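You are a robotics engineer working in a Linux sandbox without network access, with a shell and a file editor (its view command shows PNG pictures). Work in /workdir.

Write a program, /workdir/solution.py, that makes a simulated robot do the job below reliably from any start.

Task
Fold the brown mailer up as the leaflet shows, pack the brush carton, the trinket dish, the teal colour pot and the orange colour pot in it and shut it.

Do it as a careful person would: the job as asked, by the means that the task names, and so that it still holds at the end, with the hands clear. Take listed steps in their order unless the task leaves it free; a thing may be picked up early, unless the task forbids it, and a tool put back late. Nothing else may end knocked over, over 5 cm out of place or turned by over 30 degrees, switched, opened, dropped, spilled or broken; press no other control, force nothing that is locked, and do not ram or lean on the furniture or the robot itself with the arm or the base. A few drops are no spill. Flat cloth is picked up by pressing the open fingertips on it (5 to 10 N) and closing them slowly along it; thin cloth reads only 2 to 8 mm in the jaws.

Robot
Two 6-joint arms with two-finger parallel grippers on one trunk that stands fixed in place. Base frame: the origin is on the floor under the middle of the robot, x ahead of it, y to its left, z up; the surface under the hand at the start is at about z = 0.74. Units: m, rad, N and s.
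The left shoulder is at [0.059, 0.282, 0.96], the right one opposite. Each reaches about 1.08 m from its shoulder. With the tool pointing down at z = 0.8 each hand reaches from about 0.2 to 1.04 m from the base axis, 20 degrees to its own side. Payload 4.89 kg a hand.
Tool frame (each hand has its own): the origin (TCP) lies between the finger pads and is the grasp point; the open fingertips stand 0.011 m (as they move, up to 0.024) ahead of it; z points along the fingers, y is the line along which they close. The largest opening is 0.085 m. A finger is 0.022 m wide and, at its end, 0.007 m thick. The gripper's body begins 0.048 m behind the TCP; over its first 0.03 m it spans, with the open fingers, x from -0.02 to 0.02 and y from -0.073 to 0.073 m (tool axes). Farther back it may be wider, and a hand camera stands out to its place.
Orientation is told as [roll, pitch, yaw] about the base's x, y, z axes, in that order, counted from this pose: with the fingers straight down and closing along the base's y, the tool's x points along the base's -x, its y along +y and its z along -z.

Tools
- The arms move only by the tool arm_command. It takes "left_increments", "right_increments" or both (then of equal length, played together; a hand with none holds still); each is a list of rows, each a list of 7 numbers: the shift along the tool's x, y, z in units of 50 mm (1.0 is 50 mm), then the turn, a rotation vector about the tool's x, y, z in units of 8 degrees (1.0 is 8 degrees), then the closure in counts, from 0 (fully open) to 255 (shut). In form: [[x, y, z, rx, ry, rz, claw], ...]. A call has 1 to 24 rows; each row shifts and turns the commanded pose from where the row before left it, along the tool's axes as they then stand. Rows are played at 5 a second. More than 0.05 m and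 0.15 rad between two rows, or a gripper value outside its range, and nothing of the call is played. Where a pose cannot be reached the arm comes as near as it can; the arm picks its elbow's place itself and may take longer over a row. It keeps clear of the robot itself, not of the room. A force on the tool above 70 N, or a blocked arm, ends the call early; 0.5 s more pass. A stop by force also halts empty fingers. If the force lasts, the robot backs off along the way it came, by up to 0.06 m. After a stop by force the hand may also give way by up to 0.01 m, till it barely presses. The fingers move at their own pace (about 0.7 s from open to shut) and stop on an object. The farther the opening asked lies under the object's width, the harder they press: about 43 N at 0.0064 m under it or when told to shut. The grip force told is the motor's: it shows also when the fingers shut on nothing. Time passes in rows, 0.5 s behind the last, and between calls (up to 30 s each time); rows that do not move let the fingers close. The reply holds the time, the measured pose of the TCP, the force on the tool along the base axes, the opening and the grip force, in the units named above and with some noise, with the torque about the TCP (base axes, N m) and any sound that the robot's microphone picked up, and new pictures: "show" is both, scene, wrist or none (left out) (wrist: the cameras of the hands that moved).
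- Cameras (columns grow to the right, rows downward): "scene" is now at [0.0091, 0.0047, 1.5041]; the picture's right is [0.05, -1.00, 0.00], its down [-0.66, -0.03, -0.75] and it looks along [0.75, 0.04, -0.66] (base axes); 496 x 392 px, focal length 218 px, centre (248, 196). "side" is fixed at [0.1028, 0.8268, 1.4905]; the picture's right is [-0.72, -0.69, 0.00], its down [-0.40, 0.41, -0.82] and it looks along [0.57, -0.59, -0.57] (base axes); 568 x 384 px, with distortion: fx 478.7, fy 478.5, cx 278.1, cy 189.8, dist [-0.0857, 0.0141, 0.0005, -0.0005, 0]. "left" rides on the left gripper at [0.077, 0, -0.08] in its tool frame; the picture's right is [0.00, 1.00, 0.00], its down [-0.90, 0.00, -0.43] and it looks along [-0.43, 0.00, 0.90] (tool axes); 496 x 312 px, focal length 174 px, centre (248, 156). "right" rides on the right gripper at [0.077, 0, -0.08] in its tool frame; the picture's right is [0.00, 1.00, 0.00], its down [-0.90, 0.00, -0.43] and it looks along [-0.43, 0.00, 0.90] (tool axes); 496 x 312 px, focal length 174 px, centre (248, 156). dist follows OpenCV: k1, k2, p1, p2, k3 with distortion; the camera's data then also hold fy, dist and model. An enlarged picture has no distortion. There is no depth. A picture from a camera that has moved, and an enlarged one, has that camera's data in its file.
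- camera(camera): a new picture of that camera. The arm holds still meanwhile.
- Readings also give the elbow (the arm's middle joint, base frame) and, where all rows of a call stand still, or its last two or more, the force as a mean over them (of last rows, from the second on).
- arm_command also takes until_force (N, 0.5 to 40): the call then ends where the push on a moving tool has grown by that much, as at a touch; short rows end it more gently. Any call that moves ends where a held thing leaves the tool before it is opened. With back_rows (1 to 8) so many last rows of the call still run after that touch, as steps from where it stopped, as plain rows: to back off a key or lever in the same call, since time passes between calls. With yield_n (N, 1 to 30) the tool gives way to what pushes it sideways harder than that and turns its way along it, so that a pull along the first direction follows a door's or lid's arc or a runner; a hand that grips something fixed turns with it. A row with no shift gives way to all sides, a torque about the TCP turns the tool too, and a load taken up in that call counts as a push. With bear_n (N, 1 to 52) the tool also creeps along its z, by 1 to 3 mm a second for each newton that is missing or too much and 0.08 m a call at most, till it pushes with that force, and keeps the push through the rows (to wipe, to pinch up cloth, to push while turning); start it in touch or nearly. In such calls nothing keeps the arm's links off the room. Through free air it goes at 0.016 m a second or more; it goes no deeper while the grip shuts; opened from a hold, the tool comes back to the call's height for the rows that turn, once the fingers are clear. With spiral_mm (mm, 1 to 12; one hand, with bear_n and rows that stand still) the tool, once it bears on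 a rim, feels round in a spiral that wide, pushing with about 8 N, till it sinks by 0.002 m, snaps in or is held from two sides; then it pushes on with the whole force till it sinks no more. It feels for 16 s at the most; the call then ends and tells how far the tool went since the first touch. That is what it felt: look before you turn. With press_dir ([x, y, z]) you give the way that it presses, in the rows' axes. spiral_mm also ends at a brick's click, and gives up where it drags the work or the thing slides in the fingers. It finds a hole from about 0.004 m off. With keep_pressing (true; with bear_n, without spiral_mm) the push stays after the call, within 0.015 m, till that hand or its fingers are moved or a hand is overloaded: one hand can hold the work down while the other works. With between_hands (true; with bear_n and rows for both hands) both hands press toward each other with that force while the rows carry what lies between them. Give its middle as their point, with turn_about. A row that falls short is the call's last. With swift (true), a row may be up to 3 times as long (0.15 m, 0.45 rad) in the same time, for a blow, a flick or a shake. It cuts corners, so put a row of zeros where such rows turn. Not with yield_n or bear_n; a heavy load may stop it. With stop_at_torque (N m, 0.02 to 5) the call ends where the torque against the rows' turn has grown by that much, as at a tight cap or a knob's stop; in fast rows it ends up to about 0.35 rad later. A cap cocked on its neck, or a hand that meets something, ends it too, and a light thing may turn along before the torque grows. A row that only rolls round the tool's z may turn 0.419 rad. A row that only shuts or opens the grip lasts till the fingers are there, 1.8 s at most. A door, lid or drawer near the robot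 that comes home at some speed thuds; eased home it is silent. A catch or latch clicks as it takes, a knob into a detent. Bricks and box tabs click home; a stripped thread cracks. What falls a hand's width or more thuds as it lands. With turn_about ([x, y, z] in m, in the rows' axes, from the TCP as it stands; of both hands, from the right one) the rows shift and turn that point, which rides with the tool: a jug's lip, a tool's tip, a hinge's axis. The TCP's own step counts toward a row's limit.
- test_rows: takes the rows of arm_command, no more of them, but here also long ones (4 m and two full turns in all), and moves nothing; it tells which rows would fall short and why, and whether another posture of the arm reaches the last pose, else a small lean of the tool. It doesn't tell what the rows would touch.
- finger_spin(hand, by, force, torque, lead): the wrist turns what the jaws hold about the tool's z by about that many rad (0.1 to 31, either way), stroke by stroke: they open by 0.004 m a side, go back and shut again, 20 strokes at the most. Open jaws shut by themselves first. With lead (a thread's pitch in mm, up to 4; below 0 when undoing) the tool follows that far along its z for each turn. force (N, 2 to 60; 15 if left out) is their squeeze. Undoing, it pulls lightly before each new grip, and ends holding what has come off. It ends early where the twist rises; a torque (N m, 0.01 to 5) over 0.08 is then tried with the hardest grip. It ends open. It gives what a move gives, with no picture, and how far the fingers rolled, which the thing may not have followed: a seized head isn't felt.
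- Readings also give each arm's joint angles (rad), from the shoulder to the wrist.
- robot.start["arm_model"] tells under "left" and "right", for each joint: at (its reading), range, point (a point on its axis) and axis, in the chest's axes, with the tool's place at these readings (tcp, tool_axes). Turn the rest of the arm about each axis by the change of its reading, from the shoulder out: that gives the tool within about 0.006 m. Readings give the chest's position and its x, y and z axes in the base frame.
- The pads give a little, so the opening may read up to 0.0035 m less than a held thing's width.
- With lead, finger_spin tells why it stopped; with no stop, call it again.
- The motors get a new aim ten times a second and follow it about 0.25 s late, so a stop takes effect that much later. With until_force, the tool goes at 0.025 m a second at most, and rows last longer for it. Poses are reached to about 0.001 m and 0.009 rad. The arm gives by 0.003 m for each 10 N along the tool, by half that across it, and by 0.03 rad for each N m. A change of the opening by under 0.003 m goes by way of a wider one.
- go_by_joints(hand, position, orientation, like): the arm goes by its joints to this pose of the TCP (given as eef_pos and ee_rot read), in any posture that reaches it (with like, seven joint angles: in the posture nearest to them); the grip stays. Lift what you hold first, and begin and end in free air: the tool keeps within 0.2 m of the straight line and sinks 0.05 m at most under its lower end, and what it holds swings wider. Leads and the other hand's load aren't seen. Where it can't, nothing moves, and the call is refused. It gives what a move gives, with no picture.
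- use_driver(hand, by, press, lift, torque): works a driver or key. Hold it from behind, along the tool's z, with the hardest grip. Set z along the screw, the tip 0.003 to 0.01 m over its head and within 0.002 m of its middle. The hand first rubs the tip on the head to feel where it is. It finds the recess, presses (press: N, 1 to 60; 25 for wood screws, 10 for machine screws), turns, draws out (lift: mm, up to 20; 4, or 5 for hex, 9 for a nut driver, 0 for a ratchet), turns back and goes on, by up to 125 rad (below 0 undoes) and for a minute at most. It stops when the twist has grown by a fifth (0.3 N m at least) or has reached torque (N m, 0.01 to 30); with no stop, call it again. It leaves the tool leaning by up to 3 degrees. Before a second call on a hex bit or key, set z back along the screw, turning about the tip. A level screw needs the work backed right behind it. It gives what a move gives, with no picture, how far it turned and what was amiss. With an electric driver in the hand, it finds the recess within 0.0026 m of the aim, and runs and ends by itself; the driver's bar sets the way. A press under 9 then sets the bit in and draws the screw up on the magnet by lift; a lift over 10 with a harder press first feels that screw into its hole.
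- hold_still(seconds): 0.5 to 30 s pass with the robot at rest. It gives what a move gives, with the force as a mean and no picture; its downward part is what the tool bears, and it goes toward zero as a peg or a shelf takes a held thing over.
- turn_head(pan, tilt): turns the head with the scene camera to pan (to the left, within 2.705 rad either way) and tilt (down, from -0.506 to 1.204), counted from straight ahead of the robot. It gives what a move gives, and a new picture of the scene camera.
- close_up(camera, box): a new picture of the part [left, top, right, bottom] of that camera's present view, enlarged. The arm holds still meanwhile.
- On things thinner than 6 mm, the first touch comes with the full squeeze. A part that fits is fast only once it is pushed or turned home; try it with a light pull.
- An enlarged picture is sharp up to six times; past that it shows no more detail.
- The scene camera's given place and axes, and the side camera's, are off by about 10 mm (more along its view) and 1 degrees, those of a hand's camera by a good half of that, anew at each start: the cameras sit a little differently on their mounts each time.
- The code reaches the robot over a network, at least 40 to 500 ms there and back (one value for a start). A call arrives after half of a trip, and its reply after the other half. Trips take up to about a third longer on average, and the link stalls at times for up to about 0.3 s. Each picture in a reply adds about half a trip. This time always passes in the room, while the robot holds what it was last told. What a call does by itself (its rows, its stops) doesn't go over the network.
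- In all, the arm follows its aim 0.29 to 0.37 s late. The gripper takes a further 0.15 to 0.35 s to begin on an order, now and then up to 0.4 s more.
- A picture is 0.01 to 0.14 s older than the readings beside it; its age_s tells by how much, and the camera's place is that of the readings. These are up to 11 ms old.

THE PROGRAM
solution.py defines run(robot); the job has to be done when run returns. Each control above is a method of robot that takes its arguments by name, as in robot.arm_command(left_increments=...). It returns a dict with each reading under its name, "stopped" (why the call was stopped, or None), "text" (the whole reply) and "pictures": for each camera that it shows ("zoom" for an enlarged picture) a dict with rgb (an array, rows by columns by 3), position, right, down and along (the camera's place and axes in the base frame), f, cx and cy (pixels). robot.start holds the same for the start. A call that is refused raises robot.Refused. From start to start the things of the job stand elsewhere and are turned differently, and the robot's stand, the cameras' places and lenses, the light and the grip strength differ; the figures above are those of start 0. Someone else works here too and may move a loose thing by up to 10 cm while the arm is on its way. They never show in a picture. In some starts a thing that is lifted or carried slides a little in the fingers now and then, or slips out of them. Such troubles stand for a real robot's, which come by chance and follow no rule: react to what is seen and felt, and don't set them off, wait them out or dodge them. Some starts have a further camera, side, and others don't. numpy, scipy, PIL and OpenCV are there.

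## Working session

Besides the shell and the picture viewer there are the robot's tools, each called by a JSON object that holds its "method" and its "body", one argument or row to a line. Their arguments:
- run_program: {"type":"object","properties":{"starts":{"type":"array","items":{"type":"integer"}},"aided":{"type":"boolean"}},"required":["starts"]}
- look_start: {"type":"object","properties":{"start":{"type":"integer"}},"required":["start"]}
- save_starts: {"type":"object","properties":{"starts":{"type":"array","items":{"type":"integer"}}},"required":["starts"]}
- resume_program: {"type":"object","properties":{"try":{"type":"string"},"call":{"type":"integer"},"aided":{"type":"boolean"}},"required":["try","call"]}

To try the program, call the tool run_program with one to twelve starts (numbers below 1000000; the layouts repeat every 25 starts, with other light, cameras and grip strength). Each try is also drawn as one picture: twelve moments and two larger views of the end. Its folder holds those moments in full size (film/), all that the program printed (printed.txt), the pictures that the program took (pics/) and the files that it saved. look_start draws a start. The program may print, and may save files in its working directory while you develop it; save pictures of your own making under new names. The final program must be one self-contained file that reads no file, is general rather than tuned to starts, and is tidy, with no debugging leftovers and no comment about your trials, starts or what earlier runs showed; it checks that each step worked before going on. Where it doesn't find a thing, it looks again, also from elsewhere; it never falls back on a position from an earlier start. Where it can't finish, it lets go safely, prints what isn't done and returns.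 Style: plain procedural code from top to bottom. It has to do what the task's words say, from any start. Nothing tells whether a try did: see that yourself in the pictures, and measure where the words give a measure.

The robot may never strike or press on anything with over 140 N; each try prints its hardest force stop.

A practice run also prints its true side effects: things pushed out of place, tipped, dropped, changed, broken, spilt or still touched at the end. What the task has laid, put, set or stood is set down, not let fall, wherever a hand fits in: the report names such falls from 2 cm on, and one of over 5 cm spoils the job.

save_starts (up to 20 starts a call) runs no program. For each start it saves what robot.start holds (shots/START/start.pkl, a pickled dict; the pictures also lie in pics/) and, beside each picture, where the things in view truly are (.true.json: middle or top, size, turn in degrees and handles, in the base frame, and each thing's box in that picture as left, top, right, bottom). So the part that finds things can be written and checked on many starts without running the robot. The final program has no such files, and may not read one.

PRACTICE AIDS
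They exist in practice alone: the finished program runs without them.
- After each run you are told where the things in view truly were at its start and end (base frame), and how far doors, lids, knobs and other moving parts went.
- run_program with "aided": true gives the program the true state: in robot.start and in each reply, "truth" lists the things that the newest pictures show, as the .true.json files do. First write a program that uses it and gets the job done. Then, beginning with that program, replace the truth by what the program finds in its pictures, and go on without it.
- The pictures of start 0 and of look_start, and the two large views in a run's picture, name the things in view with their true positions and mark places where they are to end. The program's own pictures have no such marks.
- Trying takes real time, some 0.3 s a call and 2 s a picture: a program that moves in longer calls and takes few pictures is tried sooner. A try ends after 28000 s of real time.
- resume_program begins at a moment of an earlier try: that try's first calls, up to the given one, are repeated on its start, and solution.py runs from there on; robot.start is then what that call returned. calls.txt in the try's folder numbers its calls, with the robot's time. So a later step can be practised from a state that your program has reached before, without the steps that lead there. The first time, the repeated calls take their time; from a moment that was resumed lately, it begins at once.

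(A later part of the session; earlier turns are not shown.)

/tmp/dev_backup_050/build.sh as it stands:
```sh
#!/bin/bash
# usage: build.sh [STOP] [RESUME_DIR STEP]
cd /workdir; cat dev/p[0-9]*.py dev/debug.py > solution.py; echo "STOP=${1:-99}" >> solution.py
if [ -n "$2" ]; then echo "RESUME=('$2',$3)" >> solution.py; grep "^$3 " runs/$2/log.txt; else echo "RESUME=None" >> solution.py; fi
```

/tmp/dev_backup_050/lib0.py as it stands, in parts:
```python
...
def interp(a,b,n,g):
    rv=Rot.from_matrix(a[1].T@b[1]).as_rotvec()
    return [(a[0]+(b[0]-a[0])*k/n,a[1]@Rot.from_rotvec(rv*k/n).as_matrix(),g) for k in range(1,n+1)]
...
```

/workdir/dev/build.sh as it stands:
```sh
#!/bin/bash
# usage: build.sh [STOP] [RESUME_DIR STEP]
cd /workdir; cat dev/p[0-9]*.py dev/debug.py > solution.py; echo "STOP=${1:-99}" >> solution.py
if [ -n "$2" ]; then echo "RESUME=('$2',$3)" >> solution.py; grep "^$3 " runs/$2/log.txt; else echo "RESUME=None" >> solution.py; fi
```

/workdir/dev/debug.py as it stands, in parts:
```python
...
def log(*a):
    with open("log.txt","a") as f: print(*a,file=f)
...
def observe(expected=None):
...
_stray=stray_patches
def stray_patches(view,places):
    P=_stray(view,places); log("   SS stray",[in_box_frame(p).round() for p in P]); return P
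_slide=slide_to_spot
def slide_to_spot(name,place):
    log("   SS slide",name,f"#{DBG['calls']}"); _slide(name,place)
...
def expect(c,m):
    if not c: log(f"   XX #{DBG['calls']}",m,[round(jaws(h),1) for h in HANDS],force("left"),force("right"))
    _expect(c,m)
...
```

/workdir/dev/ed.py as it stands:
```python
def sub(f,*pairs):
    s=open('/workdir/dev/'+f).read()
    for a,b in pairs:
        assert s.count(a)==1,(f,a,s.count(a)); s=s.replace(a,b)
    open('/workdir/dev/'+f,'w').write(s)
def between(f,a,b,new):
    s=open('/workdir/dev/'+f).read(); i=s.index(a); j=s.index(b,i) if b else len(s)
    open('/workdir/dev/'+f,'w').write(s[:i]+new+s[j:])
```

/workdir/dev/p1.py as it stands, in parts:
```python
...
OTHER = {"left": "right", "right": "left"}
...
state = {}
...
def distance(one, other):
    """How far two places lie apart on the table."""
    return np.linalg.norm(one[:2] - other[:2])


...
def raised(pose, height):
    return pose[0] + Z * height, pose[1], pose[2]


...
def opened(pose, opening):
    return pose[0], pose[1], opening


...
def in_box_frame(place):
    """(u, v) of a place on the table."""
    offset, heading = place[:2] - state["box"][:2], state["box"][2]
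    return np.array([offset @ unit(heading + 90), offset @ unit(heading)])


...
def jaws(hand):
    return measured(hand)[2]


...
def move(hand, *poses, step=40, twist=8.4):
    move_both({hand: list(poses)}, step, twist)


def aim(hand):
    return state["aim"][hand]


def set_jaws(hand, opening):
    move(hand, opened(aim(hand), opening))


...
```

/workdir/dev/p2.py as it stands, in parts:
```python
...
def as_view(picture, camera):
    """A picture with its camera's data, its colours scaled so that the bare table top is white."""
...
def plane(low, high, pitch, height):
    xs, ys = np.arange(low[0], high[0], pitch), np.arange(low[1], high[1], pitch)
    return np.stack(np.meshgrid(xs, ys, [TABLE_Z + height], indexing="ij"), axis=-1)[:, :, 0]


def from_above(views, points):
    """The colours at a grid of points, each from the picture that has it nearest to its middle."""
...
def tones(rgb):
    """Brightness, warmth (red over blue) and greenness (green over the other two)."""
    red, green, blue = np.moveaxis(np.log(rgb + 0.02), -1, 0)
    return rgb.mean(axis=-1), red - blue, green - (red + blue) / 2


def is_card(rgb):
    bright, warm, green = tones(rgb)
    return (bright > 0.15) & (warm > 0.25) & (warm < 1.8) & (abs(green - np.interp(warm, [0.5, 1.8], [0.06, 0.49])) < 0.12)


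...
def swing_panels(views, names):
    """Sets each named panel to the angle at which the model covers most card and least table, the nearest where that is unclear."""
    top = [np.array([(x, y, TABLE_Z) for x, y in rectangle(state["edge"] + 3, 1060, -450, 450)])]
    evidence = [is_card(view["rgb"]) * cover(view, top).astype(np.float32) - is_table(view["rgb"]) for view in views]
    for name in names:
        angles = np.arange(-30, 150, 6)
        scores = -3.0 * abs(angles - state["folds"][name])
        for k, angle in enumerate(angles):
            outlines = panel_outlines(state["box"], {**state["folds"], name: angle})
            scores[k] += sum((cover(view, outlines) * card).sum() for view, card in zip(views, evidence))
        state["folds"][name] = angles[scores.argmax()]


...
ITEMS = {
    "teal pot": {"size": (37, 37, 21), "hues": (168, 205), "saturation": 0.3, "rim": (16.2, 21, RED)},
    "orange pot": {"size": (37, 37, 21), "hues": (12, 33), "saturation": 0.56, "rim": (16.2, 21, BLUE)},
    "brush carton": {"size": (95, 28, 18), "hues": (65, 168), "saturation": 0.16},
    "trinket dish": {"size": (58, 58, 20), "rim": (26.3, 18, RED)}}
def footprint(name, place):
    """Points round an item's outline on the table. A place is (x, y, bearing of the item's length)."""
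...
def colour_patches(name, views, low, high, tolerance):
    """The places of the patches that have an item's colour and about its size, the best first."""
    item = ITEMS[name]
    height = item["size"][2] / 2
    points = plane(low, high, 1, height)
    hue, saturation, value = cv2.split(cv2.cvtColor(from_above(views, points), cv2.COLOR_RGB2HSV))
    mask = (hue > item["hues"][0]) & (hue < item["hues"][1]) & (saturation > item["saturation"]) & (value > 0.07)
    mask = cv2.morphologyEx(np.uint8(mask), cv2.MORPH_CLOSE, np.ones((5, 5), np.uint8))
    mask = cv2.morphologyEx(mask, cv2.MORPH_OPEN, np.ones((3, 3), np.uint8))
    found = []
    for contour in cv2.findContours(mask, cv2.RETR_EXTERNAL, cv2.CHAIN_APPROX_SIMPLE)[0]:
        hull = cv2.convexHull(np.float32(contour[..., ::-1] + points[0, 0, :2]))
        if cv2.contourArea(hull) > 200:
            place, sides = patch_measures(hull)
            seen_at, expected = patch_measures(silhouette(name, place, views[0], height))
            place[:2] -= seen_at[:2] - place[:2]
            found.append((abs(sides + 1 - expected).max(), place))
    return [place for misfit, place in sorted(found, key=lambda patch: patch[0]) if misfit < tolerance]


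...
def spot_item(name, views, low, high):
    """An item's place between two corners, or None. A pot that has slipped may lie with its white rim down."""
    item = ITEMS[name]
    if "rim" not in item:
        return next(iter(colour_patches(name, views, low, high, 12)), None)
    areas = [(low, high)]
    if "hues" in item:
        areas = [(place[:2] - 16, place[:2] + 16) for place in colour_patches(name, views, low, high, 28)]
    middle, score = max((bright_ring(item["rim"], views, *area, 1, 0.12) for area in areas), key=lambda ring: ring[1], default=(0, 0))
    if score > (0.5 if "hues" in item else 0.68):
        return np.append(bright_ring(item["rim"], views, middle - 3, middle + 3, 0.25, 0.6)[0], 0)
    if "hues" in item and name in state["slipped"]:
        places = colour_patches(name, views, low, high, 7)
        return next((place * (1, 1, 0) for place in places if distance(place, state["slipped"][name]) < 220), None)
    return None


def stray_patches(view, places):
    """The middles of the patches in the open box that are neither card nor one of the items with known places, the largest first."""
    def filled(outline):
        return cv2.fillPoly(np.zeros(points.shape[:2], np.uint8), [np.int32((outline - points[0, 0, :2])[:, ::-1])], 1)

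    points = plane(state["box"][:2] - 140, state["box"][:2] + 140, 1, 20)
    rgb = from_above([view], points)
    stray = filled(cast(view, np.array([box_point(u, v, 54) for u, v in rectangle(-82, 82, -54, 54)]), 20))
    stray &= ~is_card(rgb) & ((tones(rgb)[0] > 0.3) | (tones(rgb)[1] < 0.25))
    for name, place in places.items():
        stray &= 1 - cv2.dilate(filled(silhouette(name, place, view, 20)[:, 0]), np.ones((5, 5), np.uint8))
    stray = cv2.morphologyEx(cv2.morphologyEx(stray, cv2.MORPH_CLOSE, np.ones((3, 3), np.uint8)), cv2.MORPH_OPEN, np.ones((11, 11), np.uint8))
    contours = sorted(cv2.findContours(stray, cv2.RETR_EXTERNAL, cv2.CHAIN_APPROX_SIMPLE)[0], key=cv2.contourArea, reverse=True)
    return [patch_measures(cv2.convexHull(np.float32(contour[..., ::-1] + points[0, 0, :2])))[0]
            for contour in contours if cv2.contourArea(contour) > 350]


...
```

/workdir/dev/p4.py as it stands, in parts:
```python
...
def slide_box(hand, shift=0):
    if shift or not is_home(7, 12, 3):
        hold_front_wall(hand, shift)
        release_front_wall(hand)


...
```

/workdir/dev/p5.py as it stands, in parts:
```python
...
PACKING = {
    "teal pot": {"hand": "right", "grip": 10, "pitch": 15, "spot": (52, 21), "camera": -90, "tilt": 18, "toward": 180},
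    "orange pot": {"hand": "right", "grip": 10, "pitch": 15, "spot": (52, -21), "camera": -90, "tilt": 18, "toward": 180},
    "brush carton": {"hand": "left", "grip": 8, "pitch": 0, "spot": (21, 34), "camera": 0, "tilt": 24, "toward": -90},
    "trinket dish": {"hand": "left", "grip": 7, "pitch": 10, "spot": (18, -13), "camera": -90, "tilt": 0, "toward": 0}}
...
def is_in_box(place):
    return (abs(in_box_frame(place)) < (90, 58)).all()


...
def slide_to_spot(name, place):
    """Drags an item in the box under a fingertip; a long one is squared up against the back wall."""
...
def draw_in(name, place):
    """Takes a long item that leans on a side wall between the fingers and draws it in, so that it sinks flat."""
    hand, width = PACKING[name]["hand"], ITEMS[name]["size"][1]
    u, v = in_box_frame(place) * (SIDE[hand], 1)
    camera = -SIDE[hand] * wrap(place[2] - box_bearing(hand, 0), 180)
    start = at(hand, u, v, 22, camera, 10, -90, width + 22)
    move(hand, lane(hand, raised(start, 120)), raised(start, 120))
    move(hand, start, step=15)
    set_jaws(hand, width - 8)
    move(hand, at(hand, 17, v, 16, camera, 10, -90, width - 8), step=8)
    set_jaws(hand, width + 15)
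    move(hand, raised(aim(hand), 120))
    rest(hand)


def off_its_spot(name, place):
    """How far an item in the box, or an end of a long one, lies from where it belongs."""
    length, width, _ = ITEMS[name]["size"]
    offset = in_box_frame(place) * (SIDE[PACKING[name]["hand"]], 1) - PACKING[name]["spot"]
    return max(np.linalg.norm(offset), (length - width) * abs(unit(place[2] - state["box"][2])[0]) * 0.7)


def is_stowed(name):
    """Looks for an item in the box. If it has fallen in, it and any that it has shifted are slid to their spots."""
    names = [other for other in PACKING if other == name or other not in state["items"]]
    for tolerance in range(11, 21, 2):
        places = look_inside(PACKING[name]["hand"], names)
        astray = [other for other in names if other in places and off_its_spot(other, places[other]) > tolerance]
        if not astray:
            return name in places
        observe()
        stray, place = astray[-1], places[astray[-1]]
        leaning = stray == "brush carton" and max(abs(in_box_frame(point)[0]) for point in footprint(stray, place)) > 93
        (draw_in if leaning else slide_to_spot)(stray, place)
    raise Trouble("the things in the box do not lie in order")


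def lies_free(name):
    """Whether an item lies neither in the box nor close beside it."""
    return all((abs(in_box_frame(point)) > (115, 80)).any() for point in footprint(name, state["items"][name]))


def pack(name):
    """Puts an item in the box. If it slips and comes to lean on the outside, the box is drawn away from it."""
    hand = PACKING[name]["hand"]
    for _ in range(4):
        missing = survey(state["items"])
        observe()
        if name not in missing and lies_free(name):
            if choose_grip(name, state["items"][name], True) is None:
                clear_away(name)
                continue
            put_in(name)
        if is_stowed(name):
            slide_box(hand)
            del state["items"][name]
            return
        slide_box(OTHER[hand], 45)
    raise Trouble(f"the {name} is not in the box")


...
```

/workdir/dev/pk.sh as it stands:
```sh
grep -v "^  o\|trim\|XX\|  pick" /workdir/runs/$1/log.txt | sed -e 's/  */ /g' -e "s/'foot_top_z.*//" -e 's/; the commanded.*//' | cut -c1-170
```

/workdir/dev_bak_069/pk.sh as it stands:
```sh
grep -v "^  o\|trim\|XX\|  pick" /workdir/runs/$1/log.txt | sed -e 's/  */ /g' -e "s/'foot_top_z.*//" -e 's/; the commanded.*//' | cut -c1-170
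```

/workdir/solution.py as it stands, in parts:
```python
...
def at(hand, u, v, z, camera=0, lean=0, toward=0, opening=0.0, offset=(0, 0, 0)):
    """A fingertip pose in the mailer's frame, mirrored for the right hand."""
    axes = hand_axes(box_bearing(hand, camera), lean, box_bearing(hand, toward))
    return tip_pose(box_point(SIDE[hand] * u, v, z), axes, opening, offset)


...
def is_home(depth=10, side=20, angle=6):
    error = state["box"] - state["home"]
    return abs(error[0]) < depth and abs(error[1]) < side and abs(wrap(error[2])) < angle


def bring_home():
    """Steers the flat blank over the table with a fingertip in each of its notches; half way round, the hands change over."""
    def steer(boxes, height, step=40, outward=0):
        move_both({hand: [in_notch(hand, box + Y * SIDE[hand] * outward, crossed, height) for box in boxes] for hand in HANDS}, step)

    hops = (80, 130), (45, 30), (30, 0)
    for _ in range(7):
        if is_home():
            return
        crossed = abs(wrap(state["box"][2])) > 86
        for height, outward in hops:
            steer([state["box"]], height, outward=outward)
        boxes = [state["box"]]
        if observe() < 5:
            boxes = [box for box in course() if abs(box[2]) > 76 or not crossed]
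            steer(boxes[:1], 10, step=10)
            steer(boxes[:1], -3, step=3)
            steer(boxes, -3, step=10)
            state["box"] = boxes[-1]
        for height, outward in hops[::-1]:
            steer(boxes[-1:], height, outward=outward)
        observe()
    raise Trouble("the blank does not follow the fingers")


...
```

```bash
cd /workdir; sh dev/pk.sh 070_start16
```

```text
10 pack('teal pot',) #329 t0
 DD dropped teal pot 86 | td[194 251 10] cp[-46 -6 12]t180
 TT dropped
10 pack('teal pot',) #355 t546
 in tp[-45 -7] | td[194 251 10] cp[-45 -6 12]t180
 SS slide teal pot #369
 in tp[-53 22] | td[194 252 10] cp[-53 22 12]t180
11 pack('orange pot',) #412 t614
 MM #430 colour pot now at [ 641. -148. 759.] {'yaw': 174.0, 'tilt': 73, 
 DD dropped orange pot 90 | td[195 250 10] cp[-51 21 12]t180 cp[-112 -23 18]t85
 TT dropped
11 pack('orange pot',) #438 t646
 SS stray []
 in tp[-53 21] | td[195 248 10] cp[-53 21 12]t180 cp[-114 -22 18]t85
 SS stray []
 in tp[-53 21] | bc[257 38 9]y-67 td[150 255 10] cp[-53 22 12]t180 cp[-157 -19 18]t85
 SS stray []
 in tp[-53 22] | bc[255 40 9]y-67 td[147 256 10] cp[-54 22 12]t180 cp[-158 -19 18]t85
 SS stray []
 in tp[-54 21] | bc[255 38 9]y-67 td[147 254 10] cp[-54 21 12]t180 cp[-158 -21 18]t85
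 TT the orange pot is not in the box
11 pack('orange pot',) #583 t860
 SS stray []
 in tp[-55 21] | bc[254 39 9]y-67 td[146 256 10] cp[-54 21 12]t180 cp[-159 -20 18]t85
 SS stray []
 in tp[-55 20] | bc[254 39 9]y-67 td[145 256 10] cp[-55 20 12]t180 cp[-159 -20 18]t85
 SS stray []
 in tp[-55 20] | bc[254 37 9]y-67 td[145 254 10] cp[-55 20 12]t180 cp[-159 -23 18]t85
 SS stray []
 in tp[-55 21] | bc[255 38 9]y-67 td[146 254 10] cp[-55 21 12]t180 cp[-159 -22 18]t85
 TT the orange pot is not in the box
11 pack('orange pot',) #744 t1095
 SS stray []
 in tp[-56 22] | bc[254 38 9]y-67 td[145 254 10] cp[-56 22 12]t180 cp[-159 -23 18]t85
 SS stray []
 in tp[-57 22] | bc[254 38 9]y-67 td[144 254 10] cp[-56 21 12]t180 cp[-159 -24 18]t85
 SS stray []
 in tp[-57 21] | bc[255 37 9]y-67 td[146 254 10] cp[-57 20 12]t180 cp[-159 -22 18]t85
 SS stray []
 in tp[-58 20] | bc[254 38 9]y-67 td[145 254 10] cp[-58 20 12]t180 cp[-159 -23 18]t85
 TT the orange pot is not in the box
end 1330.6
```

```bash
cd /workdir; cat > dev/t_side.py <<'E'
import sys,glob,json,pickle,os
src="".join(open(f).read() for f in sorted(glob.glob('/workdir/dev/p[0-9]*.py'))); exec(src)
np.set_printoptions(precision=0,suppress=True)
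def load(f):
    p=json.load(open(f[:-4]+'.json')); p["rgb"]=cv2.imread(f)[...,::-1]; return p
def sizes(name,views,low,high):
    out=[]
    P=colour_patches(name,views,low,high,26)
    for p in P:
        t=min(t for t in (3,5,7,10,13,16,18,20,23,26) if any(distance(p,q)<1 for q in colour_patches(name,views,low,high,t)))
        out.append((in_box_frame(p).round().astype(int).tolist(),t))
    return out
run,k,lo,hi=sys.argv[1],int(sys.argv[2]),int(sys.argv[3]),int(sys.argv[4])
s,_,_=pickle.load(open(f'/workdir/runs/{run}/state{k:02d}.pkl','rb')); state.update(s)
for f in sorted(glob.glob(f'/workdir/runs/{run}/pics/*.png')):
    n,cam=os.path.basename(f)[:-4].split('_')
    if lo<=int(n)<=hi and cam in('zoom','right'):
        v=as_view(load(f),'scene' if cam=='zoom' else cam)
        print(n,cam,*[sizes(nm,[v],(600,-400),(900,150)) for nm in('orange pot','teal pot')])
E
python3 dev/t_side.py 070_start16 11 470 600; echo; python3 dev/t_side.py 069_start16 11 455 520
```

```text
471 right [([-263, 184], 13)] []
475 zoom [([-221, 72], 18)] [([-54, 24], 5)]
478 right [([-38, 199], 18), ([-325, 143], 20), ([-295, 109], 23)] []
483 zoom [([-111, -15], 5), ([-43, 86], 13)] [([-53, 26], 5)]
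490 zoom [] []
491 zoom [([-112, -17], 7)] [([-53, 24], 5)]
492 zoom [([-113, -17], 10)] [([-58, 24], 16)]
493 zoom [([-113, -17], 10)] [([-53, 24], 5)]
495 right [([-102, -16], 3)] []
498 right [([-276, 132], 5)] [([-53, 24], 5)]
501 right [([-114, -20], 16)] [([-53, 24], 5)]
504 zoom [([-114, -16], 13), ([174, 185], 16)] [([-53, 24], 5)]
507 right [([-106, -20], 10), ([-284, 223], 23)] [([-39, 26], 20)]
514 zoom [] []
515 zoom [([-114, -16], 13)] [([-10, 21], 7)]
516 zoom [([-114, -16], 13)] []
527 right [([-108, -21], 13)] [([7, 21], 26)]
532 right [([-116, -21], 13)] [([-10, 19], 7)]
534 zoom [([-114, -16], 13)] [([-9, 21], 5)]
536 right [([-105, -18], 7)] []
539 right [([-226, 135], 20)] [([-10, 20], 5)]
542 right [([-117, -22], 13)] [([-10, 20], 5)]
545 zoom [([172, 54], 10), ([-114, -16], 13), ([183, 151], 26)] [([-9, 21], 5)]
547 right [([-109, -20], 10), ([-237, 223], 23)] [([4, 23], 20)]
554 zoom [] []
555 zoom [([-114, -16], 13)] [([-8, 20], 7)]
556 zoom [([-114, -16], 16)] []
568 right [([-108, -21], 10)] [([8, 21], 26)]
572 right [([-115, -21], 13)] [([-8, 18], 7)]
574 zoom [([-114, -16], 13)] [([-8, 20], 7)]
576 right [([-105, -18], 10)] []
579 right [([-217, 117], 20)] [([-9, 19], 5)]
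582 right [([-118, -24], 10)] [([-8, 20], 5)]
586 zoom [([-114, -16], 13), ([169, 44], 16)] [([-8, 20], 5)]
588 right [([-109, -20], 10), ([-139, 150], 13)] [([6, 22], 20)]
595 zoom [] []
596 zoom [([-114, -16], 13)] [([-9, 22], 7)]
597 zoom [([-114, -16], 13)] []

458 zoom [] []
459 zoom [([-112, 0], 7)] [([-50, 26], 5)]
460 zoom [([-111, -1], 5)] [([-57, 25], 20)]
461 zoom [([-111, -1], 5)] [([-50, 26], 5)]
463 right [([-98, 4], 5)] []
466 right [([-108, -4], 5), ([-205, 100], 7), ([-15, 102], 16)] [([-46, 20], 13)]
472 right [([-5, 172], 13), ([-8, 104], 16), ([-110, -1], 16), ([-204, 92], 18)] [([-55, 18], 13)]
474 right [([-201, 109], 3), ([-1, 197], 10), ([-10, 119], 13), ([-111, -1], 16)] [([-55, 20], 10)]
476 right [([-12, 86], 7), ([-332, 142], 13), ([-111, 0], 16), ([-191, 98], 20), ([58, 94], 23)] [([-59, 18], 16)]
479 right [([26, 145], 3), ([-110, -1], 16)] [([-55, 24], 7)]
486 zoom [] []
487 zoom [([-116, 4], 20)] [([-57, 25], 5)]
488 zoom [([-116, 4], 20)] [([-60, 25], 13)]
499 right [([-105, -1], 10)] [([-48, 25], 16)]
504 right [] [([-57, 23], 7)]
506 zoom [([-115, 3], 18)] [([-56, 25], 5)]
508 right [([-101, 5], 5)] []
511 right [([-266, 120], 13), ([-119, 5], 20)] [([-56, 24], 5)]
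514 right [([-114, 0], 18)] [([-56, 25], 5)]
517 zoom [] []
518 zoom [([-116, 4], 20)] [([-56, 25], 5)]
519 zoom [([-116, 4], 20)] [([-60, 25], 13)]
```

```bash
cd /workdir; cat > dev/t_side2.py <<'E'
import sys,glob,json,pickle,os
src="".join(open(f).read() for f in sorted(glob.glob('/workdir/dev/p[0-9]*.py'))); exec(src)
def load(f):
    p=json.load(open(f[:-4]+'.json')); p["rgb"]=cv2.imread(f)[...,::-1]; return p
def stats(v,p):
    rgb=from_above([v],plane(p[:2]-8,p[:2]+8,1,10)); m=np.median(rgb.reshape(-1,3),axis=0)
    h,s,val=cv2.cvtColor(m[None,None],cv2.COLOR_RGB2HSV)[0,0]; b,w,g=tones(m); return h,s,val,w,g-np.interp(w,[0.5,1.8],[0.06,0.49]),is_card(rgb).mean()
T=[];F=[]
for run in ['070_start16','069_start16']+[os.path.basename(d) for d in glob.glob('/workdir/runs/067*')]:
    s,_,_=pickle.load(open(f'/workdir/runs/{run}/state11.pkl','rb')); state.update(s)
    L=open(f'/workdir/runs/{run}/log.txt').read(); c0=int(re.search(r'\n11 pack.*?#(\d+)',L).group(1))
    fs=[f for f in sorted(glob.glob(f'/workdir/runs/{run}/pics/*.png')) if not f.endswith('side.png')]
    lo,hi=(470,600) if run[:3]=='070' else (455,520) if run[:3]=='069' else (c0+20,c0+110)
    for f in fs:
        n,cam=os.path.basename(f)[:-4].split('_')
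        if lo<=int(n)<=hi and cam in('zoom','right'):
            v=as_view(load(f),'scene' if cam=='zoom' else cam)
            for p in colour_patches('orange pot',[v],(600,-500),(1000,150),20):
                q=in_box_frame(p); true=distance(p,state['items']['orange pot'])<25 or (abs(q-(-110,-10))<25).all() or (abs(q-(-50,-20))<20).all()
                (T if true else F).append((*stats(v,p),*q,int(run[:3]),int(run.split('start')[1]),int(n)))
np.set_printoptions(precision=2,suppress=True,linewidth=200)
for nm,A in(('true',T),('false',F)):
    A=np.array(A); print(nm,len(A)); print(np.percentile(A[:,:6],[0,3,10,50,90,97,100],axis=0))
F=np.array(F); print(F[np.argsort(F[:,4])][:14]); T=np.array(T); print(T[np.argsort(-T[:,4])][:8])
E
python3 dev/t_side2.py
```

```text
true 136
[[18.37  0.49  0.09  0.64 -0.37  0.  ]
 [22.27  0.62  0.54  0.93 -0.23  0.  ]
 [24.55  0.68  0.7   1.09 -0.22  0.  ]
 [28.17  0.84  0.95  1.64 -0.17  0.11]
 [30.79  0.94  1.09  2.57  0.2   0.18]
 [32.31  0.97  1.11  2.82  0.33  0.23]
 [32.82  0.97  1.13  2.95  0.42  0.25]]
false 80
[[16.19  0.55  0.06  0.68 -0.31  0.  ]
 [19.41  0.58  0.06  0.71 -0.27  0.  ]
 [21.59  0.62  0.07  0.77 -0.21  0.  ]
 [29.79  0.77  0.08  0.93 -0.11  0.  ]
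 [33.47  0.85  0.14  1.14 -0.04  0.03]
 [34.19  0.87  0.36  1.23 -0.03  0.96]
 [35.88  0.92  0.48  1.72 -0.    1.  ]]
[[  17.73    0.79    0.07    0.97   -0.31    0.   -279.64  115.24   67.     14.    475.  ]
 [  19.45    0.81    0.07    1.     -0.28    0.   -169.1   113.15   67.     14.    438.  ]
 [  16.19    0.71    0.08    0.82   -0.28    0.   -426.21   67.88   67.     14.    429.  ]
 [  19.66    0.72    0.08    0.86   -0.24    0.   -482.99  109.02   67.      1.    479.  ]
 [  21.61    0.77    0.08    0.96   -0.24    0.   -485.91  283.28   67.     19.    397.  ]
 [  19.4     0.71    0.07    0.81   -0.23    0.   -407.55  112.56   67.      1.    479.  ]
 [  19.89    0.7     0.08    0.81   -0.22    0.   -487.9   106.58   67.      1.    413.  ]
 [  22.13    0.77    0.07    0.92   -0.22    0.   -410.48  108.35   67.      1.    413.  ]
 [  21.98    0.74    0.08    0.89   -0.21    0.   -273.43  159.72   67.      1.    479.  ]
 [  21.36    0.72    0.08    0.85   -0.21    0.   -487.05  107.4    67.      1.    470.  ]
 [  21.8     0.74    0.07    0.86   -0.21    0.   -403.49  107.26   67.      1.    470.  ]
 [  25.93    0.89    0.08    1.24   -0.2     0.   -276.99    4.42   67.     18.    447.  ]
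 [  22.8     0.73    0.08    0.89   -0.2     0.   -486.33  280.64   67.     19.    436.  ]
 [  22.03    0.71    0.08    0.84   -0.2     0.   -278.27  160.13   67.      1.    413.  ]]
[[  32.43    0.97    0.97    2.95    0.42    0.15  -50.82   -8.88   67.     15.    464.  ]
 [  32.31    0.97    0.98    2.95    0.41    0.16  -50.8    -8.97   67.     15.    455.  ]
 [  32.33    0.97    0.98    2.93    0.4     0.15  -50.76   -8.92   67.     15.    483.  ]
 [  31.71    0.96    0.98    2.82    0.33    0.17  -50.97   -8.87   67.     15.    481.  ]
 [  31.59    0.96    0.99    2.82    0.33    0.17  -51.14   -8.9    67.     15.    453.  ]
 [  32.82    0.96    0.94    2.73    0.33    0.18  -49.16   -8.5    67.      0.    452.  ]
 [  32.74    0.95    0.93    2.7     0.31    0.17  -49.17   -8.48   67.      0.    461.  ]
 [  28.92    0.97    0.57    2.84    0.26    0.05 -110.97   -0.94   69.     16.    460.  ]]
```

```bash
cd /workdir; python3 - <<'E'
import sys; sys.path.insert(0,'dev')
from ed import *
sub('p2.py',('"saturation": 0.3, "rim"','"saturation": 0.3, "value": 0.15, "rim"'),('"saturation": 0.56, "rim"','"saturation": 0.56, "value": 0.3, "rim"'),
 ('"saturation": 0.16}','"saturation": 0.16, "value": 0.07}'),('(value > 0.07)','(value > item["value"])'),
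 ('colour_patches(name, views, low, high, 7)','colour_patches(name, views, low, high, 20)'),
 ('A pot that has slipped may lie with its white rim down.','A pot that has slipped may lie any way up and show no white rim.'))
sub('p3.py',('''            set_jaws(hand, width - 8)
            if abs(jaws(hand) - width) < 4.5:
''','''            set_jaws(hand, narrowest - 8)
            if narrowest - 4.5 < jaws(hand) < width + 4.5:
'''),('''    hand, width = PACKING[name]["hand"], ITEMS[name]["size"][1]
    for glance in range(6):
''','''    hand, width = PACKING[name]["hand"], ITEMS[name]["size"][1]
    narrowest = min(ITEMS[name]["size"]) if name in state["slipped"] else width
    for glance in range(6):
'''),('''    hand, width = PACKING[name]["hand"], ITEMS[name]["size"][1]
    move(hand, opened(raised(pose, 12), width - 8), step=20)
    move(hand, opened(pose, width - 8), step=4)
    expect(jaws(hand) > width - 6, f"the {name} has slipped out")
''','''    hand = PACKING[name]["hand"]
    pose = opened(pose, aim(hand)[2])
    move(hand, raised(pose, 12), step=20)
    move(hand, pose, step=4)
    expect(jaws(hand) > pose[2] + 2, f"the {name} has slipped out")
'''))
sub('p5.py',('''        slide_box(OTHER[hand], 45)
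''','''        slide_box(OTHER[hand], 45)
'''))
E
python3 dev/t_side2.py | sed -n '9,30p'; sed -n '/^def clear_away/,/^def make_room/p' dev/p3.py
```

```text
false 10
[[24.85  0.57  0.35  0.77 -0.22  0.19]
 [24.96  0.57  0.36  0.77 -0.22  0.2 ]
 [25.2   0.57  0.36  0.79 -0.21  0.21]
 [27.11  0.73  0.5   1.22 -0.18  0.22]
 [32.71  0.79  0.57  1.44 -0.04  1.  ]
 [32.99  0.82  0.59  1.56 -0.04  1.  ]
 [33.1   0.83  0.59  1.62 -0.04  1.  ]]
[[  24.85    0.73    0.57    1.23   -0.22    0.22 -235.49   40.23   67.     14.    466.  ]
 [  25.24    0.72    0.59    1.2    -0.21    0.19 -235.97   47.92   67.     11.    471.  ]
 [  26.75    0.78    0.56    1.42   -0.2     0.22 -237.65   45.89   67.      1.    449.  ]
 [  27.16    0.78    0.49    1.39   -0.19    0.23 -235.49   44.5    70.     16.    478.  ]
 [  27.06    0.75    0.56    1.29   -0.18    0.21 -235.98   47.16   67.     19.    406.  ]
 [  25.87    0.66    0.52    1.01   -0.17    0.3  -237.51   44.49   67.     15.    439.  ]
 [  29.62    0.83    0.48    1.62   -0.14    0.22 -231.68   54.46   67.     18.    437.  ]
 [  32.55    0.58    0.35    0.79   -0.05    1.   -426.31  -97.56   67.     11.    462.  ]
 [  32.67    0.57    0.36    0.77   -0.04    1.   -432.39  -98.1    67.     11.    489.  ]
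 [  33.1     0.57    0.48    0.8    -0.04    1.    101.43   47.37   67.     11.    453.  ]]
[[ 32.37   0.97   0.97   2.95   0.41   0.16 -50.86  -8.9   67.    15.   464.  ]
 [ 32.22   0.97   0.98   2.95   0.41   0.16 -50.81  -9.04  67.    15.   455.  ]
 [ 32.33   0.97   0.98   2.93   0.4    0.14 -50.85  -9.06  67.    15.   483.  ]
 [ 31.69   0.96   0.98   2.85   0.35   0.18 -51.12  -9.14  67.    15.   481.  ]
def clear_away(name):
    """Parks an item. A long one, which can be gripped only one way, is first rid of a close neighbour."""
    outline = cKDTree(footprint(name, state["items"][name]))
    close = [other for other, place in state["items"].items()
             if other != name and outline.query(footprint(other, place))[0].min() < 20 and choose_grip(other, place, False) is not None]
    park(min([name] + close, key=lambda item: ITEMS[item]["size"][0] - ITEMS[item]["size"][1]))


def make_room():
```

```bash
cd /workdir; python3 - <<'E'
import sys; sys.path.insert(0,'dev')
from ed import *
sub('p5.py',('''        slide_box(OTHER[hand], 45)
''','''        if is_home():
            slide_box(OTHER[hand], 45)
'''))
E
dev/build.sh 14 061_start16 10; echo "MAXFAIL=7; DROP={'teal pot':[92],'orange pot':[90],'brush carton':[108,65],'trinket dish':[98]}" >> solution.py; python3 -c "import ast;ast.parse(open('solution.py').read())"
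```

```text
10 pack('teal pot',) #329 t512
```

{"method": "resume_program", "body": {
  "try": "061_start16",
  "call": 329,
  "aided": true
}}

```text
start 16: the program ran to its end; ended at 878 s after 303 calls; force stops 0; side effects: none; picture: runs/071_start16/film.png
truly, at the start (base frame, m): brown mailer middle [0.704, -0.083, 0.741], turned -89.0 degrees; brush carton middle [0.694, 0.261, 0.749], turned -156.0 degrees; brown mailer inside top [0.708, -0.083, 0.742], turned -89.0 degrees; trinket dish middle [0.912, 0.156, 0.75], turned 25.0 degrees; colour pot middle [0.976, -0.249, 0.75], turned -16.0 degrees; colour pot middle [0.851, -0.302, 0.75], turned 145.0 degrees; letter d block middle [0.68, 0.405, 0.76], turned 94.0 degrees; letter a block middle [0.74, 0.405, 0.76], turned -85.0 degrees; letter e block middle [0.68, 0.455, 0.76], turned -93.0 degrees; brown mailer left inner wall middle [0.701, 0.093, 0.741], turned to 0.0 degrees (shut 90.0, open 0.0); brass thumb nut middle [0.83, 0.315, 0.746], turned -90.0 degrees; letter m block middle [0.74, 0.455, 0.76], turned -92.0 degrees; brown mailer left wall top middle [0.701, 0.064, 0.741], turned to 0.0 degrees (shut 90.0, open 0.0); letter h block middle [0.68, 0.505, 0.76], turned -87.0 degrees; brown mailer left front ear middle [0.62, 0.028, 0.741], turned to -0.0 degrees (shut 90.0, open 0.0); brown mailer left outer wall middle [0.702, 0.035, 0.741], turned to -0.0 degrees (shut 90.0, open 0.0)
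truly, at the end (base frame, m): brown mailer middle [0.658, -0.324, 0.797], turned -72.0 degrees; brush carton middle [0.667, 0.219, 0.749], turned -128.0 degrees; brown mailer inside top [0.66, -0.323, 0.793], turned -72.0 degrees; trinket dish middle [0.912, 0.156, 0.75], turned 25.0 degrees; colour pot middle [0.679, -0.261, 0.76], turned 90.0 degrees; colour pot middle [0.704, -0.377, 0.76], turned -34.0 degrees; brown mailer front wall middle [0.679, -0.317, 0.857], turned to 85.4 degrees (shut 90.0, open 0.0); brown mailer right outer wall middle [0.712, -0.402, 0.799], turned to 89.5 degrees (shut 90.0, open 0.0); letter d block middle [0.68, 0.405, 0.76], turned 94.0 degrees; letter e block middle [0.68, 0.455, 0.76], turned -93.0 degrees; brown mailer left front ear middle [0.654, -0.232, 0.833], turned to 89.5 degrees (shut 90.0, open 0.0); letter h block middle [0.68, 0.505, 0.76], turned -87.0 degrees; brown mailer left inner wall middle [0.658, -0.233, 0.799], turned to 87.8 degrees (shut 90.0, open 0.0); brown mailer left outer wall middle [0.656, -0.229, 0.799], turned to 89.5 degrees (shut 90.0, open 0.0); letter a block middle [0.68, 0.555, 0.76], turned -94.0 degrees; pouring collar middle [0.69, -0.55, 0.746], turned -90.0 degrees
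truly, parts that move: brown mailer left inner wall turns from 90 (shut) to 0 (open) degrees: 0 at the start, 0 to 90.6 on the way, 87.8 at the end; brown mailer left wall top turns from 90 (shut) to 0 (open) degrees: 0 at the start, 0 to 92.6 on the way, 92.2 at the end; brown mailer left front ear turns from 90 (shut) to 0 (open) degrees: -0 at the start, -0 to 90.1 on the way, 89.5 at the end; brown mailer left outer wall turns from 90 (shut) to 0 (open) degrees: -0 at the start, -0 to 90.6 on the way, 89.5 at the end; brown mailer right lid wing turns from 90 (shut) to 0 (open) degrees: 0.1 at the start, -1.2 to 0.1 on the way, -1.2 at the end; brown mailer left lid wing turns from 90 (shut) to 0 (open) degrees: 0.7 at the start, -23.5 to 0.7 on the way, -6.6 at the end; brown mailer right wall top turns from 90 (shut) to 0 (open) degrees: 87.5 at the start, 87.1 to 87.5 on the way, 87.1 at the end; brown mailer right outer wall turns from 90 (shut) to 0 (open) degrees: 89.5 at the start, 89.5 to 89.5 on the way, 89.5 at the end
pack: dropped
pack: dropped
pack: dropped
pack: the mailer cannot be made out
pack: the mailer cannot be made out
pack: the mailer cannot be made out
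Not done: pack brush carton; pack trinket dish; fold wing left; fold wing right; fold tuck flap; shut lid; press lid; step aside
```

```bash
cd /workdir; sh dev/pk.sh 071_start16
```

```text
10 pack('teal pot',) #329 t0
 MM #347 colour pot now at [ 658. -232. 750.] {'yaw': 2.0, 'tilt': 180, 
 DD dropped teal pot 92 | td[194 251 10] cp[-192 -6 10]t180
 TT dropped
10 pack('teal pot',) #355 t547
 in tp[-47 24] | td[194 251 10] cp[-48 24 12]t180
11 pack('orange pot',) #381 t580
 MM #399 colour pot now at [ 648. -198. 750.] {'yaw': -116.0, 'tilt': 180, 
 DD dropped orange pot 90 | td[194 251 10] cp[-48 24 12]t180 cp[-158 -16 10]t180
 TT dropped
11 pack('orange pot',) #407 t610
 in tp[-47 24] op[-47 -18] | td[194 251 10] cp[-48 24 12]t180 cp[-49 -18 12]t180
12 pack('brush carton',) #433 t644
 MM #451 brush carton now at [659. 75. 782.] {'yaw': 91.0, 'tilt': 49, 
 DD dropped brush carton 108 | bc[116 -2 42]t49y0 td[194 251 10] cp[-48 24 12]t180 cp[-48 -18 12]t180
 TT dropped
12 pack('brush carton',) #459 t676
 SS stray []
 in tp[-49 25] op[-42 -15] | bc[115 -2 42]t49y0 td[194 251 10] cp[-48 24 12]t180 cp[-48 -18 12]t180
 SS slide orange pot #476
 MM #481 brush carton now at [659. 67. 778.] {'yaw': 91.0, 'tilt': 41, 
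 SS stray [array([83., 7.])]
 in tp[-64 27] op[-75 -21] bc[83 7] | bc[107 -2 38]t40y0 td[194 252 10] cp[-63 27 12]t180 cp[-76 -21 12]t180
 SS draw in brush carton #526
 MM #530 colour pot now at [ 695. -177. 753.] {'yaw': 7.0, 'tilt': 180, 
 MM #532 colour pot now at [ 697. -167. 752.] {'yaw': 1.0, 'tilt': 180, 
 MM #532 colour pot now at [ 650. -174. 752.] {'yaw': -117.0, 'tilt': 180, 
 MM #533 brush carton now at [621. 184. 900.] {'yaw': 114.0, 'tilt': 64, 
 MM #537 brush carton now at [585. 39. 884.] {'yaw': -140.0, 'tilt': 58, 
 SS stray [array([52., -1.]), array([-94., 26.])]
 SS stray [array([52., -1.]), array([-94., 26.])]
 SS stray [array([52., -1.]), array([-94., 26.])]
 in tp[52 -1] op[52 -1] bc[52 -1] | bc[100 -78 144]t58y-51 td[210 251 10] cp[-108 30 12]t180 cp[-114 -17 12]t180
 SS draw in brush carton #549
 MM #550 brush carton now at [667. 219. 749.] {'yaw': -128.0, 'tilt': 180, 
 !! #550 draw_in:1402 stopped in row 4 (left hand): the held thing left the tool
 MM #555 colour pot now at [ 708. -228. 752.] {'yaw': 7.0, 'tilt': 180, 
 SS stray [array([60., 4.]), array([-95., 28.])]
 SS stray [array([ 59., -32.]), array([63., 42.]), array([-95., 28.])]
 SS stray [array([63., 42.]), array([-95., 28.])]
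 in tp[60 4] op[ 59 -32] bc[63 42] | cp[-109 33 12]t180 cp[-121 -14 12]t180
 SS draw in brush carton #574
 MM #578 colour pot now at [ 701. -371. 775.] {'yaw': -39.0, 'tilt': 80, 
 MM #579 colour pot now at [ 705. -377. 760.] {'yaw': -69.0, 'tilt': 85, 
 SS stray [array([33., -0.])]
 SS stray [array([33., -0.])]
 SS stray [array([33., -0.])]
 in tp[33 0] op[33 0] bc[33 0] | cp[-79 -11 20]t85 cp[-196 5 20]t85
 TT the mailer cannot be made out
12 pack('brush carton',) #600 t862
 TT the mailer cannot be made out
12 pack('brush carton',) #616 t870
 TT the mailer cannot be made out
end 877.9
```

```bash
cd /workdir; python3 - <<'E'
import sys; sys.path.insert(0,'dev')
from ed import *
sub('p5.py',('''    for name in names:
        if name not in places:
            places.update({name: place for place in stray_patches(views[0], places)[:1]})
    return places
''','''    strays = [place for place in stray_patches(views[0], places) if abs(in_box_frame(place)[0]) < 68]
    for name in names:
        if name not in places and strays:
            strays.sort(key=lambda place: off_its_spot(name, place))
            places[name] = strays.pop(0)
    return places
'''),('''    set_jaws(hand, width - 8)
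    move(hand, at(hand, 17''','''    set_jaws(hand, width - 8)
    expect(abs(jaws(hand) - width) < 4.5, f"the fingers have missed the {name}")
    move(hand, at(hand, 17'''),('''        if not astray:
            return name in places
        observe()
        stray, place = astray[-1], places[astray[-1]]
        leaning = stray == "brush carton" and max(abs(in_box_frame(point)[0]) for point in footprint(stray, place)) > 93
        (draw_in if leaning else slide_to_spot)(stray, place)
''','''        if name not in places or not astray:
            return name in places
        stray, place = astray[-1], places[astray[-1]]
        if stray == "brush carton" and not all(is_in_box(point) for point in footprint(stray, place)[:, None] * (1, 1)):
            draw_in(stray, place)
        else:
            slide_to_spot(stray, place)
        observe()
'''))
sub('p5.py',('''        if stray == "brush carton" and not all(is_in_box(point) for point in footprint(stray, place)[:, None] * (1, 1)):
''','''        if stray == "brush carton" and max(abs(in_box_frame(point)[0]) for point in footprint(stray, place)) > 93:
'''))
sub('p2.py',('''nor one of the items with known places, the largest first."""''','''nor one of the items with known places."""'''),
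('''    contours = sorted(cv2.findContours(stray, cv2.RETR_EXTERNAL, cv2.CHAIN_APPROX_SIMPLE)[0], key=cv2.contourArea, reverse=True)
''','''    contours = cv2.findContours(stray, cv2.RETR_EXTERNAL, cv2.CHAIN_APPROX_SIMPLE)[0]
'''))
sub('debug.py',('''P=_stray(view,places); log("   SS stray",[in_box_frame(p).round() for p in P]); return P''','''P=_stray(view,places)
    if P: log("   SS stray",[in_box_frame(p).round() for p in P])
    return P'''))
E
grep -n "^12 " runs/071_start16/log.txt | head -1; sed -n '103,106p' runs/071_start16/calls.txt; sed -n '432,434p' runs/071_start16/calls.txt; dev/build.sh 14 061_start16 10; echo "MAXFAIL=7; DROP={'orange pot':[88],'brush carton':[108,65],'trinket dish':[98]}" >> solution.py; python3 -c "import ast;ast.parse(open('solution.py').read())"
```

```text
25:12 pack('brush carton',) #433 t644
103 131.2 s arm_command
104 133.1 s arm_command
105 136.5 s arm_command
106 136.6 s close_up
432 639.4 s camera
433 643.5 s arm_command
434 645.8 s arm_command
10 pack('teal pot',) #329 t512
```

{"method": "resume_program", "body": {
  "try": "061_start16",
  "call": 329,
  "aided": true
}}

```text
start 16: the program ran to its end; ended at 1003 s after 401 calls; force stops 0; side effects: kit orange was dropped, not set down; brush carton was let fall 4 cm into its place; colour pot was let fall 7 cm into its place; picture: runs/072_start16/film.png
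truly, at the start (base frame, m): brown mailer middle [0.704, -0.083, 0.741], turned -89.0 degrees; brush carton middle [0.694, 0.261, 0.749], turned -156.0 degrees; brown mailer inside top [0.708, -0.083, 0.742], turned -89.0 degrees; trinket dish middle [0.912, 0.156, 0.75], turned 25.0 degrees; colour pot middle [0.976, -0.249, 0.75], turned -16.0 degrees; colour pot middle [0.851, -0.302, 0.75], turned 145.0 degrees; letter d block middle [0.68, 0.405, 0.76], turned 94.0 degrees; letter a block middle [0.74, 0.405, 0.76], turned -85.0 degrees; letter e block middle [0.68, 0.455, 0.76], turned -93.0 degrees; brown mailer left inner wall middle [0.701, 0.093, 0.741], turned to 0.0 degrees (shut 90.0, open 0.0); brass thumb nut middle [0.83, 0.315, 0.746], turned -90.0 degrees; letter m block middle [0.74, 0.455, 0.76], turned -92.0 degrees; brown mailer left wall top middle [0.701, 0.064, 0.741], turned to 0.0 degrees (shut 90.0, open 0.0); letter h block middle [0.68, 0.505, 0.76], turned -87.0 degrees; brown mailer left front ear middle [0.62, 0.028, 0.741], turned to -0.0 degrees (shut 90.0, open 0.0); brown mailer left outer wall middle [0.702, 0.035, 0.741], turned to -0.0 degrees (shut 90.0, open 0.0)
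truly, at the end (base frame, m): brown mailer middle [0.659, -0.085, 0.741], turned -91.0 degrees; brush carton middle [0.665, 0.07, 0.749], turned 89.0 degrees; brown mailer inside top [0.663, -0.085, 0.742], turned -91.0 degrees; trinket dish middle [0.912, 0.156, 0.75], turned 25.0 degrees; colour pot middle [0.681, -0.132, 0.752], turned -16.0 degrees; colour pot middle [0.639, -0.151, 0.76], turned -180.0 degrees; letter d block middle [0.68, 0.405, 0.76], turned 94.0 degrees; letter e block middle [0.68, 0.455, 0.76], turned -93.0 degrees; letter h block middle [0.68, 0.505, 0.76], turned -87.0 degrees; letter a block middle [0.68, 0.555, 0.76], turned -94.0 degrees; pouring collar middle [0.69, -0.55, 0.746], turned -90.0 degrees; type tray middle [0.71, 0.505, 0.745], turned -90.0 degrees; letter a block middle [0.74, 0.405, 0.76], turned -85.0 degrees; letter m block middle [0.74, 0.455, 0.76], turned -92.0 degrees; letter k block middle [0.74, 0.505, 0.76], turned -86.0 degrees; brown mailer right lid wing middle [0.722, -0.188, 0.852], turned to 0.1 degrees (shut 90.0, open 0.0)
truly, parts that move: brown mailer left inner wall turns from 90 (shut) to 0 (open) degrees: 0 at the start, 0 to 90.4 on the way, 90.2 at the end; brown mailer left wall top turns from 90 (shut) to 0 (open) degrees: 0 at the start, 0 to 89.1 on the way, 89 at the end; brown mailer left front ear turns from 90 (shut) to 0 (open) degrees: -0 at the start, -0 to 91 on the way, 89.5 at the end; brown mailer left outer wall turns from 90 (shut) to 0 (open) degrees: -0 at the start, -0 to 90.5 on the way, 89.5 at the end; brown mailer right lid wing turns from 90 (shut) to 0 (open) degrees: 0.1 at the start, 0.1 to 0.1 on the way, 0.1 at the end; brown mailer left lid wing turns from 90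 (shut) to 0 (open) degrees: 0.7 at the start, 0.7 to 0.7 on the way, 0.7 at the end; brown mailer right wall top turns from 90 (shut) to 0 (open) degrees: 87.5 at the start, 87 to 87.5 on the way, 87 at the end; brown mailer right outer wall turns from 90 (shut) to 0 (open) degrees: 89.5 at the start, 89.5 to 89.5 on the way, 89.5 at the end
pack: dropped
pack: dropped
pack: the brush carton is not in the box
pack: the brush carton is not in the box
pack: the brush carton is not in the box
Not done: pack brush carton; pack trinket dish; fold wing left; fold wing right; fold tuck flap; shut lid; press lid; step aside
```

```bash
cd /workdir; sh dev/pk.sh 072_start16
```

```text
10 pack('teal pot',) #329 t0
 in tp[-49 20] | td[194 251 10] cp[-49 20 12]
11 pack('orange pot',) #355 t549
 DD dropped orange pot 88 | td[194 251 10] cp[-49 21 12] cp[-66 -25 20]t85
 TT dropped
11 pack('orange pot',) #381 t579
 in tp[-48 22] op[-67 -25] | td[194 251 10] cp[-49 21 12] cp[-66 -25 20]t85
 SS slide orange pot #396
 in tp[-48 22] op[-67 -26] | td[195 250 10] cp[-48 21 12] cp[-66 -27 20]t85
 SS slide orange pot #434
 in tp[-48 22] op[-67 -18] | td[197 247 10] cp[-48 21 12] cp[-66 -19 20]t85
 SS slide orange pot #472
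 in tp[-48 22] op[-67 -18] | td[198 245 10] cp[-49 22 12] cp[-67 -18 20]t85
12 pack('brush carton',) #518 t754
 MM #536 brush carton now at [665. 78. 780.] {'yaw': 89.0, 'tilt': 46, 
 DD dropped brush carton 108 | bc[119 5 40]t46y-0 td[200 251 10] cp[-48 22 12] cp[-67 -19 20]t85
 TT dropped
12 pack('brush carton',) #544 t786
 in tp[-48 22] op[-70 -18] | bc[119 5 40]t46y-0 td[200 251 10] cp[-48 22 12] cp[-66 -19 20]t85
 MM #565 brush carton now at [665. 70. 749.] {'yaw': 89.0, 'tilt': 0, 
 in tp[-47 23] op[-70 -18] | bc[155 4 9]y-0 td[245 249 10] cp[-47 23 12] cp[-66 -19 20]t85
 in tp[-48 23] op[-70 -18] | bc[155 4 9]y-0 td[245 249 10] cp[-47 23 12] cp[-66 -19 20]t85
 in tp[-48 23] op[-70 -18] | bc[155 3 9]y-0 td[245 249 10] cp[-47 23 12] cp[-67 -19 20]t85
 TT the brush carton is not in the box
12 pack('brush carton',) #612 t866
 in tp[-48 23] op[-70 -18] | bc[155 4 9]y-0 td[245 249 10] cp[-47 23 12] cp[-67 -19 20]t85
 in tp[-48 22] op[-70 -19] | bc[155 3 9]y-0 td[245 249 10] cp[-47 22 12] cp[-67 -19 20]t85
 in tp[-48 23] op[-70 -18] | bc[155 3 9]y-0 td[244 249 10] cp[-47 23 12] cp[-67 -19 20]t85
 in tp[-47 23] op[-69 -18] | bc[155 3 9]y-0 td[245 249 10] cp[-47 23 12] cp[-67 -19 20]t85
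 TT the brush carton is not in the box
12 pack('brush carton',) #671 t937
 in tp[-48 23] op[-70 -18] | bc[155 4 9]y-0 td[245 249 10] cp[-47 23 12] cp[-67 -19 20]t85
 in tp[-48 23] op[-70 -18] | bc[155 4 9]y-0 td[245 249 10] cp[-47 23 12] cp[-67 -19 20]t85
 in tp[-48 23] op[-70 -18] | bc[155 3 9]y-0 td[245 249 10] cp[-47 23 12] cp[-66 -19 20]t85
 in tp[-48 23] op[-70 -18] | bc[155 3 9]y-0 td[245 249 10] cp[-47 23 12] cp[-67 -19 20]t85
 TT the brush carton is not in the box
end 1002.5
```

```bash
cd /workdir; python3 - <<'E'
import sys; sys.path.insert(0,'dev')
from ed import *
sub('p5.py',('> (115, 80))','> (105, 75))'),('slide_box(OTHER[hand], 45)','slide_box(OTHER[hand], 55)'))
E
dev/build.sh 14 061_start16 10; echo "MAXFAIL=7; DROP={'orange pot':[90],'brush carton':[108,65],'trinket dish':[98]}" >> solution.py; python3 -c "import ast;ast.parse(open('solution.py').read())"
```

```text
10 pack('teal pot',) #329 t512
```

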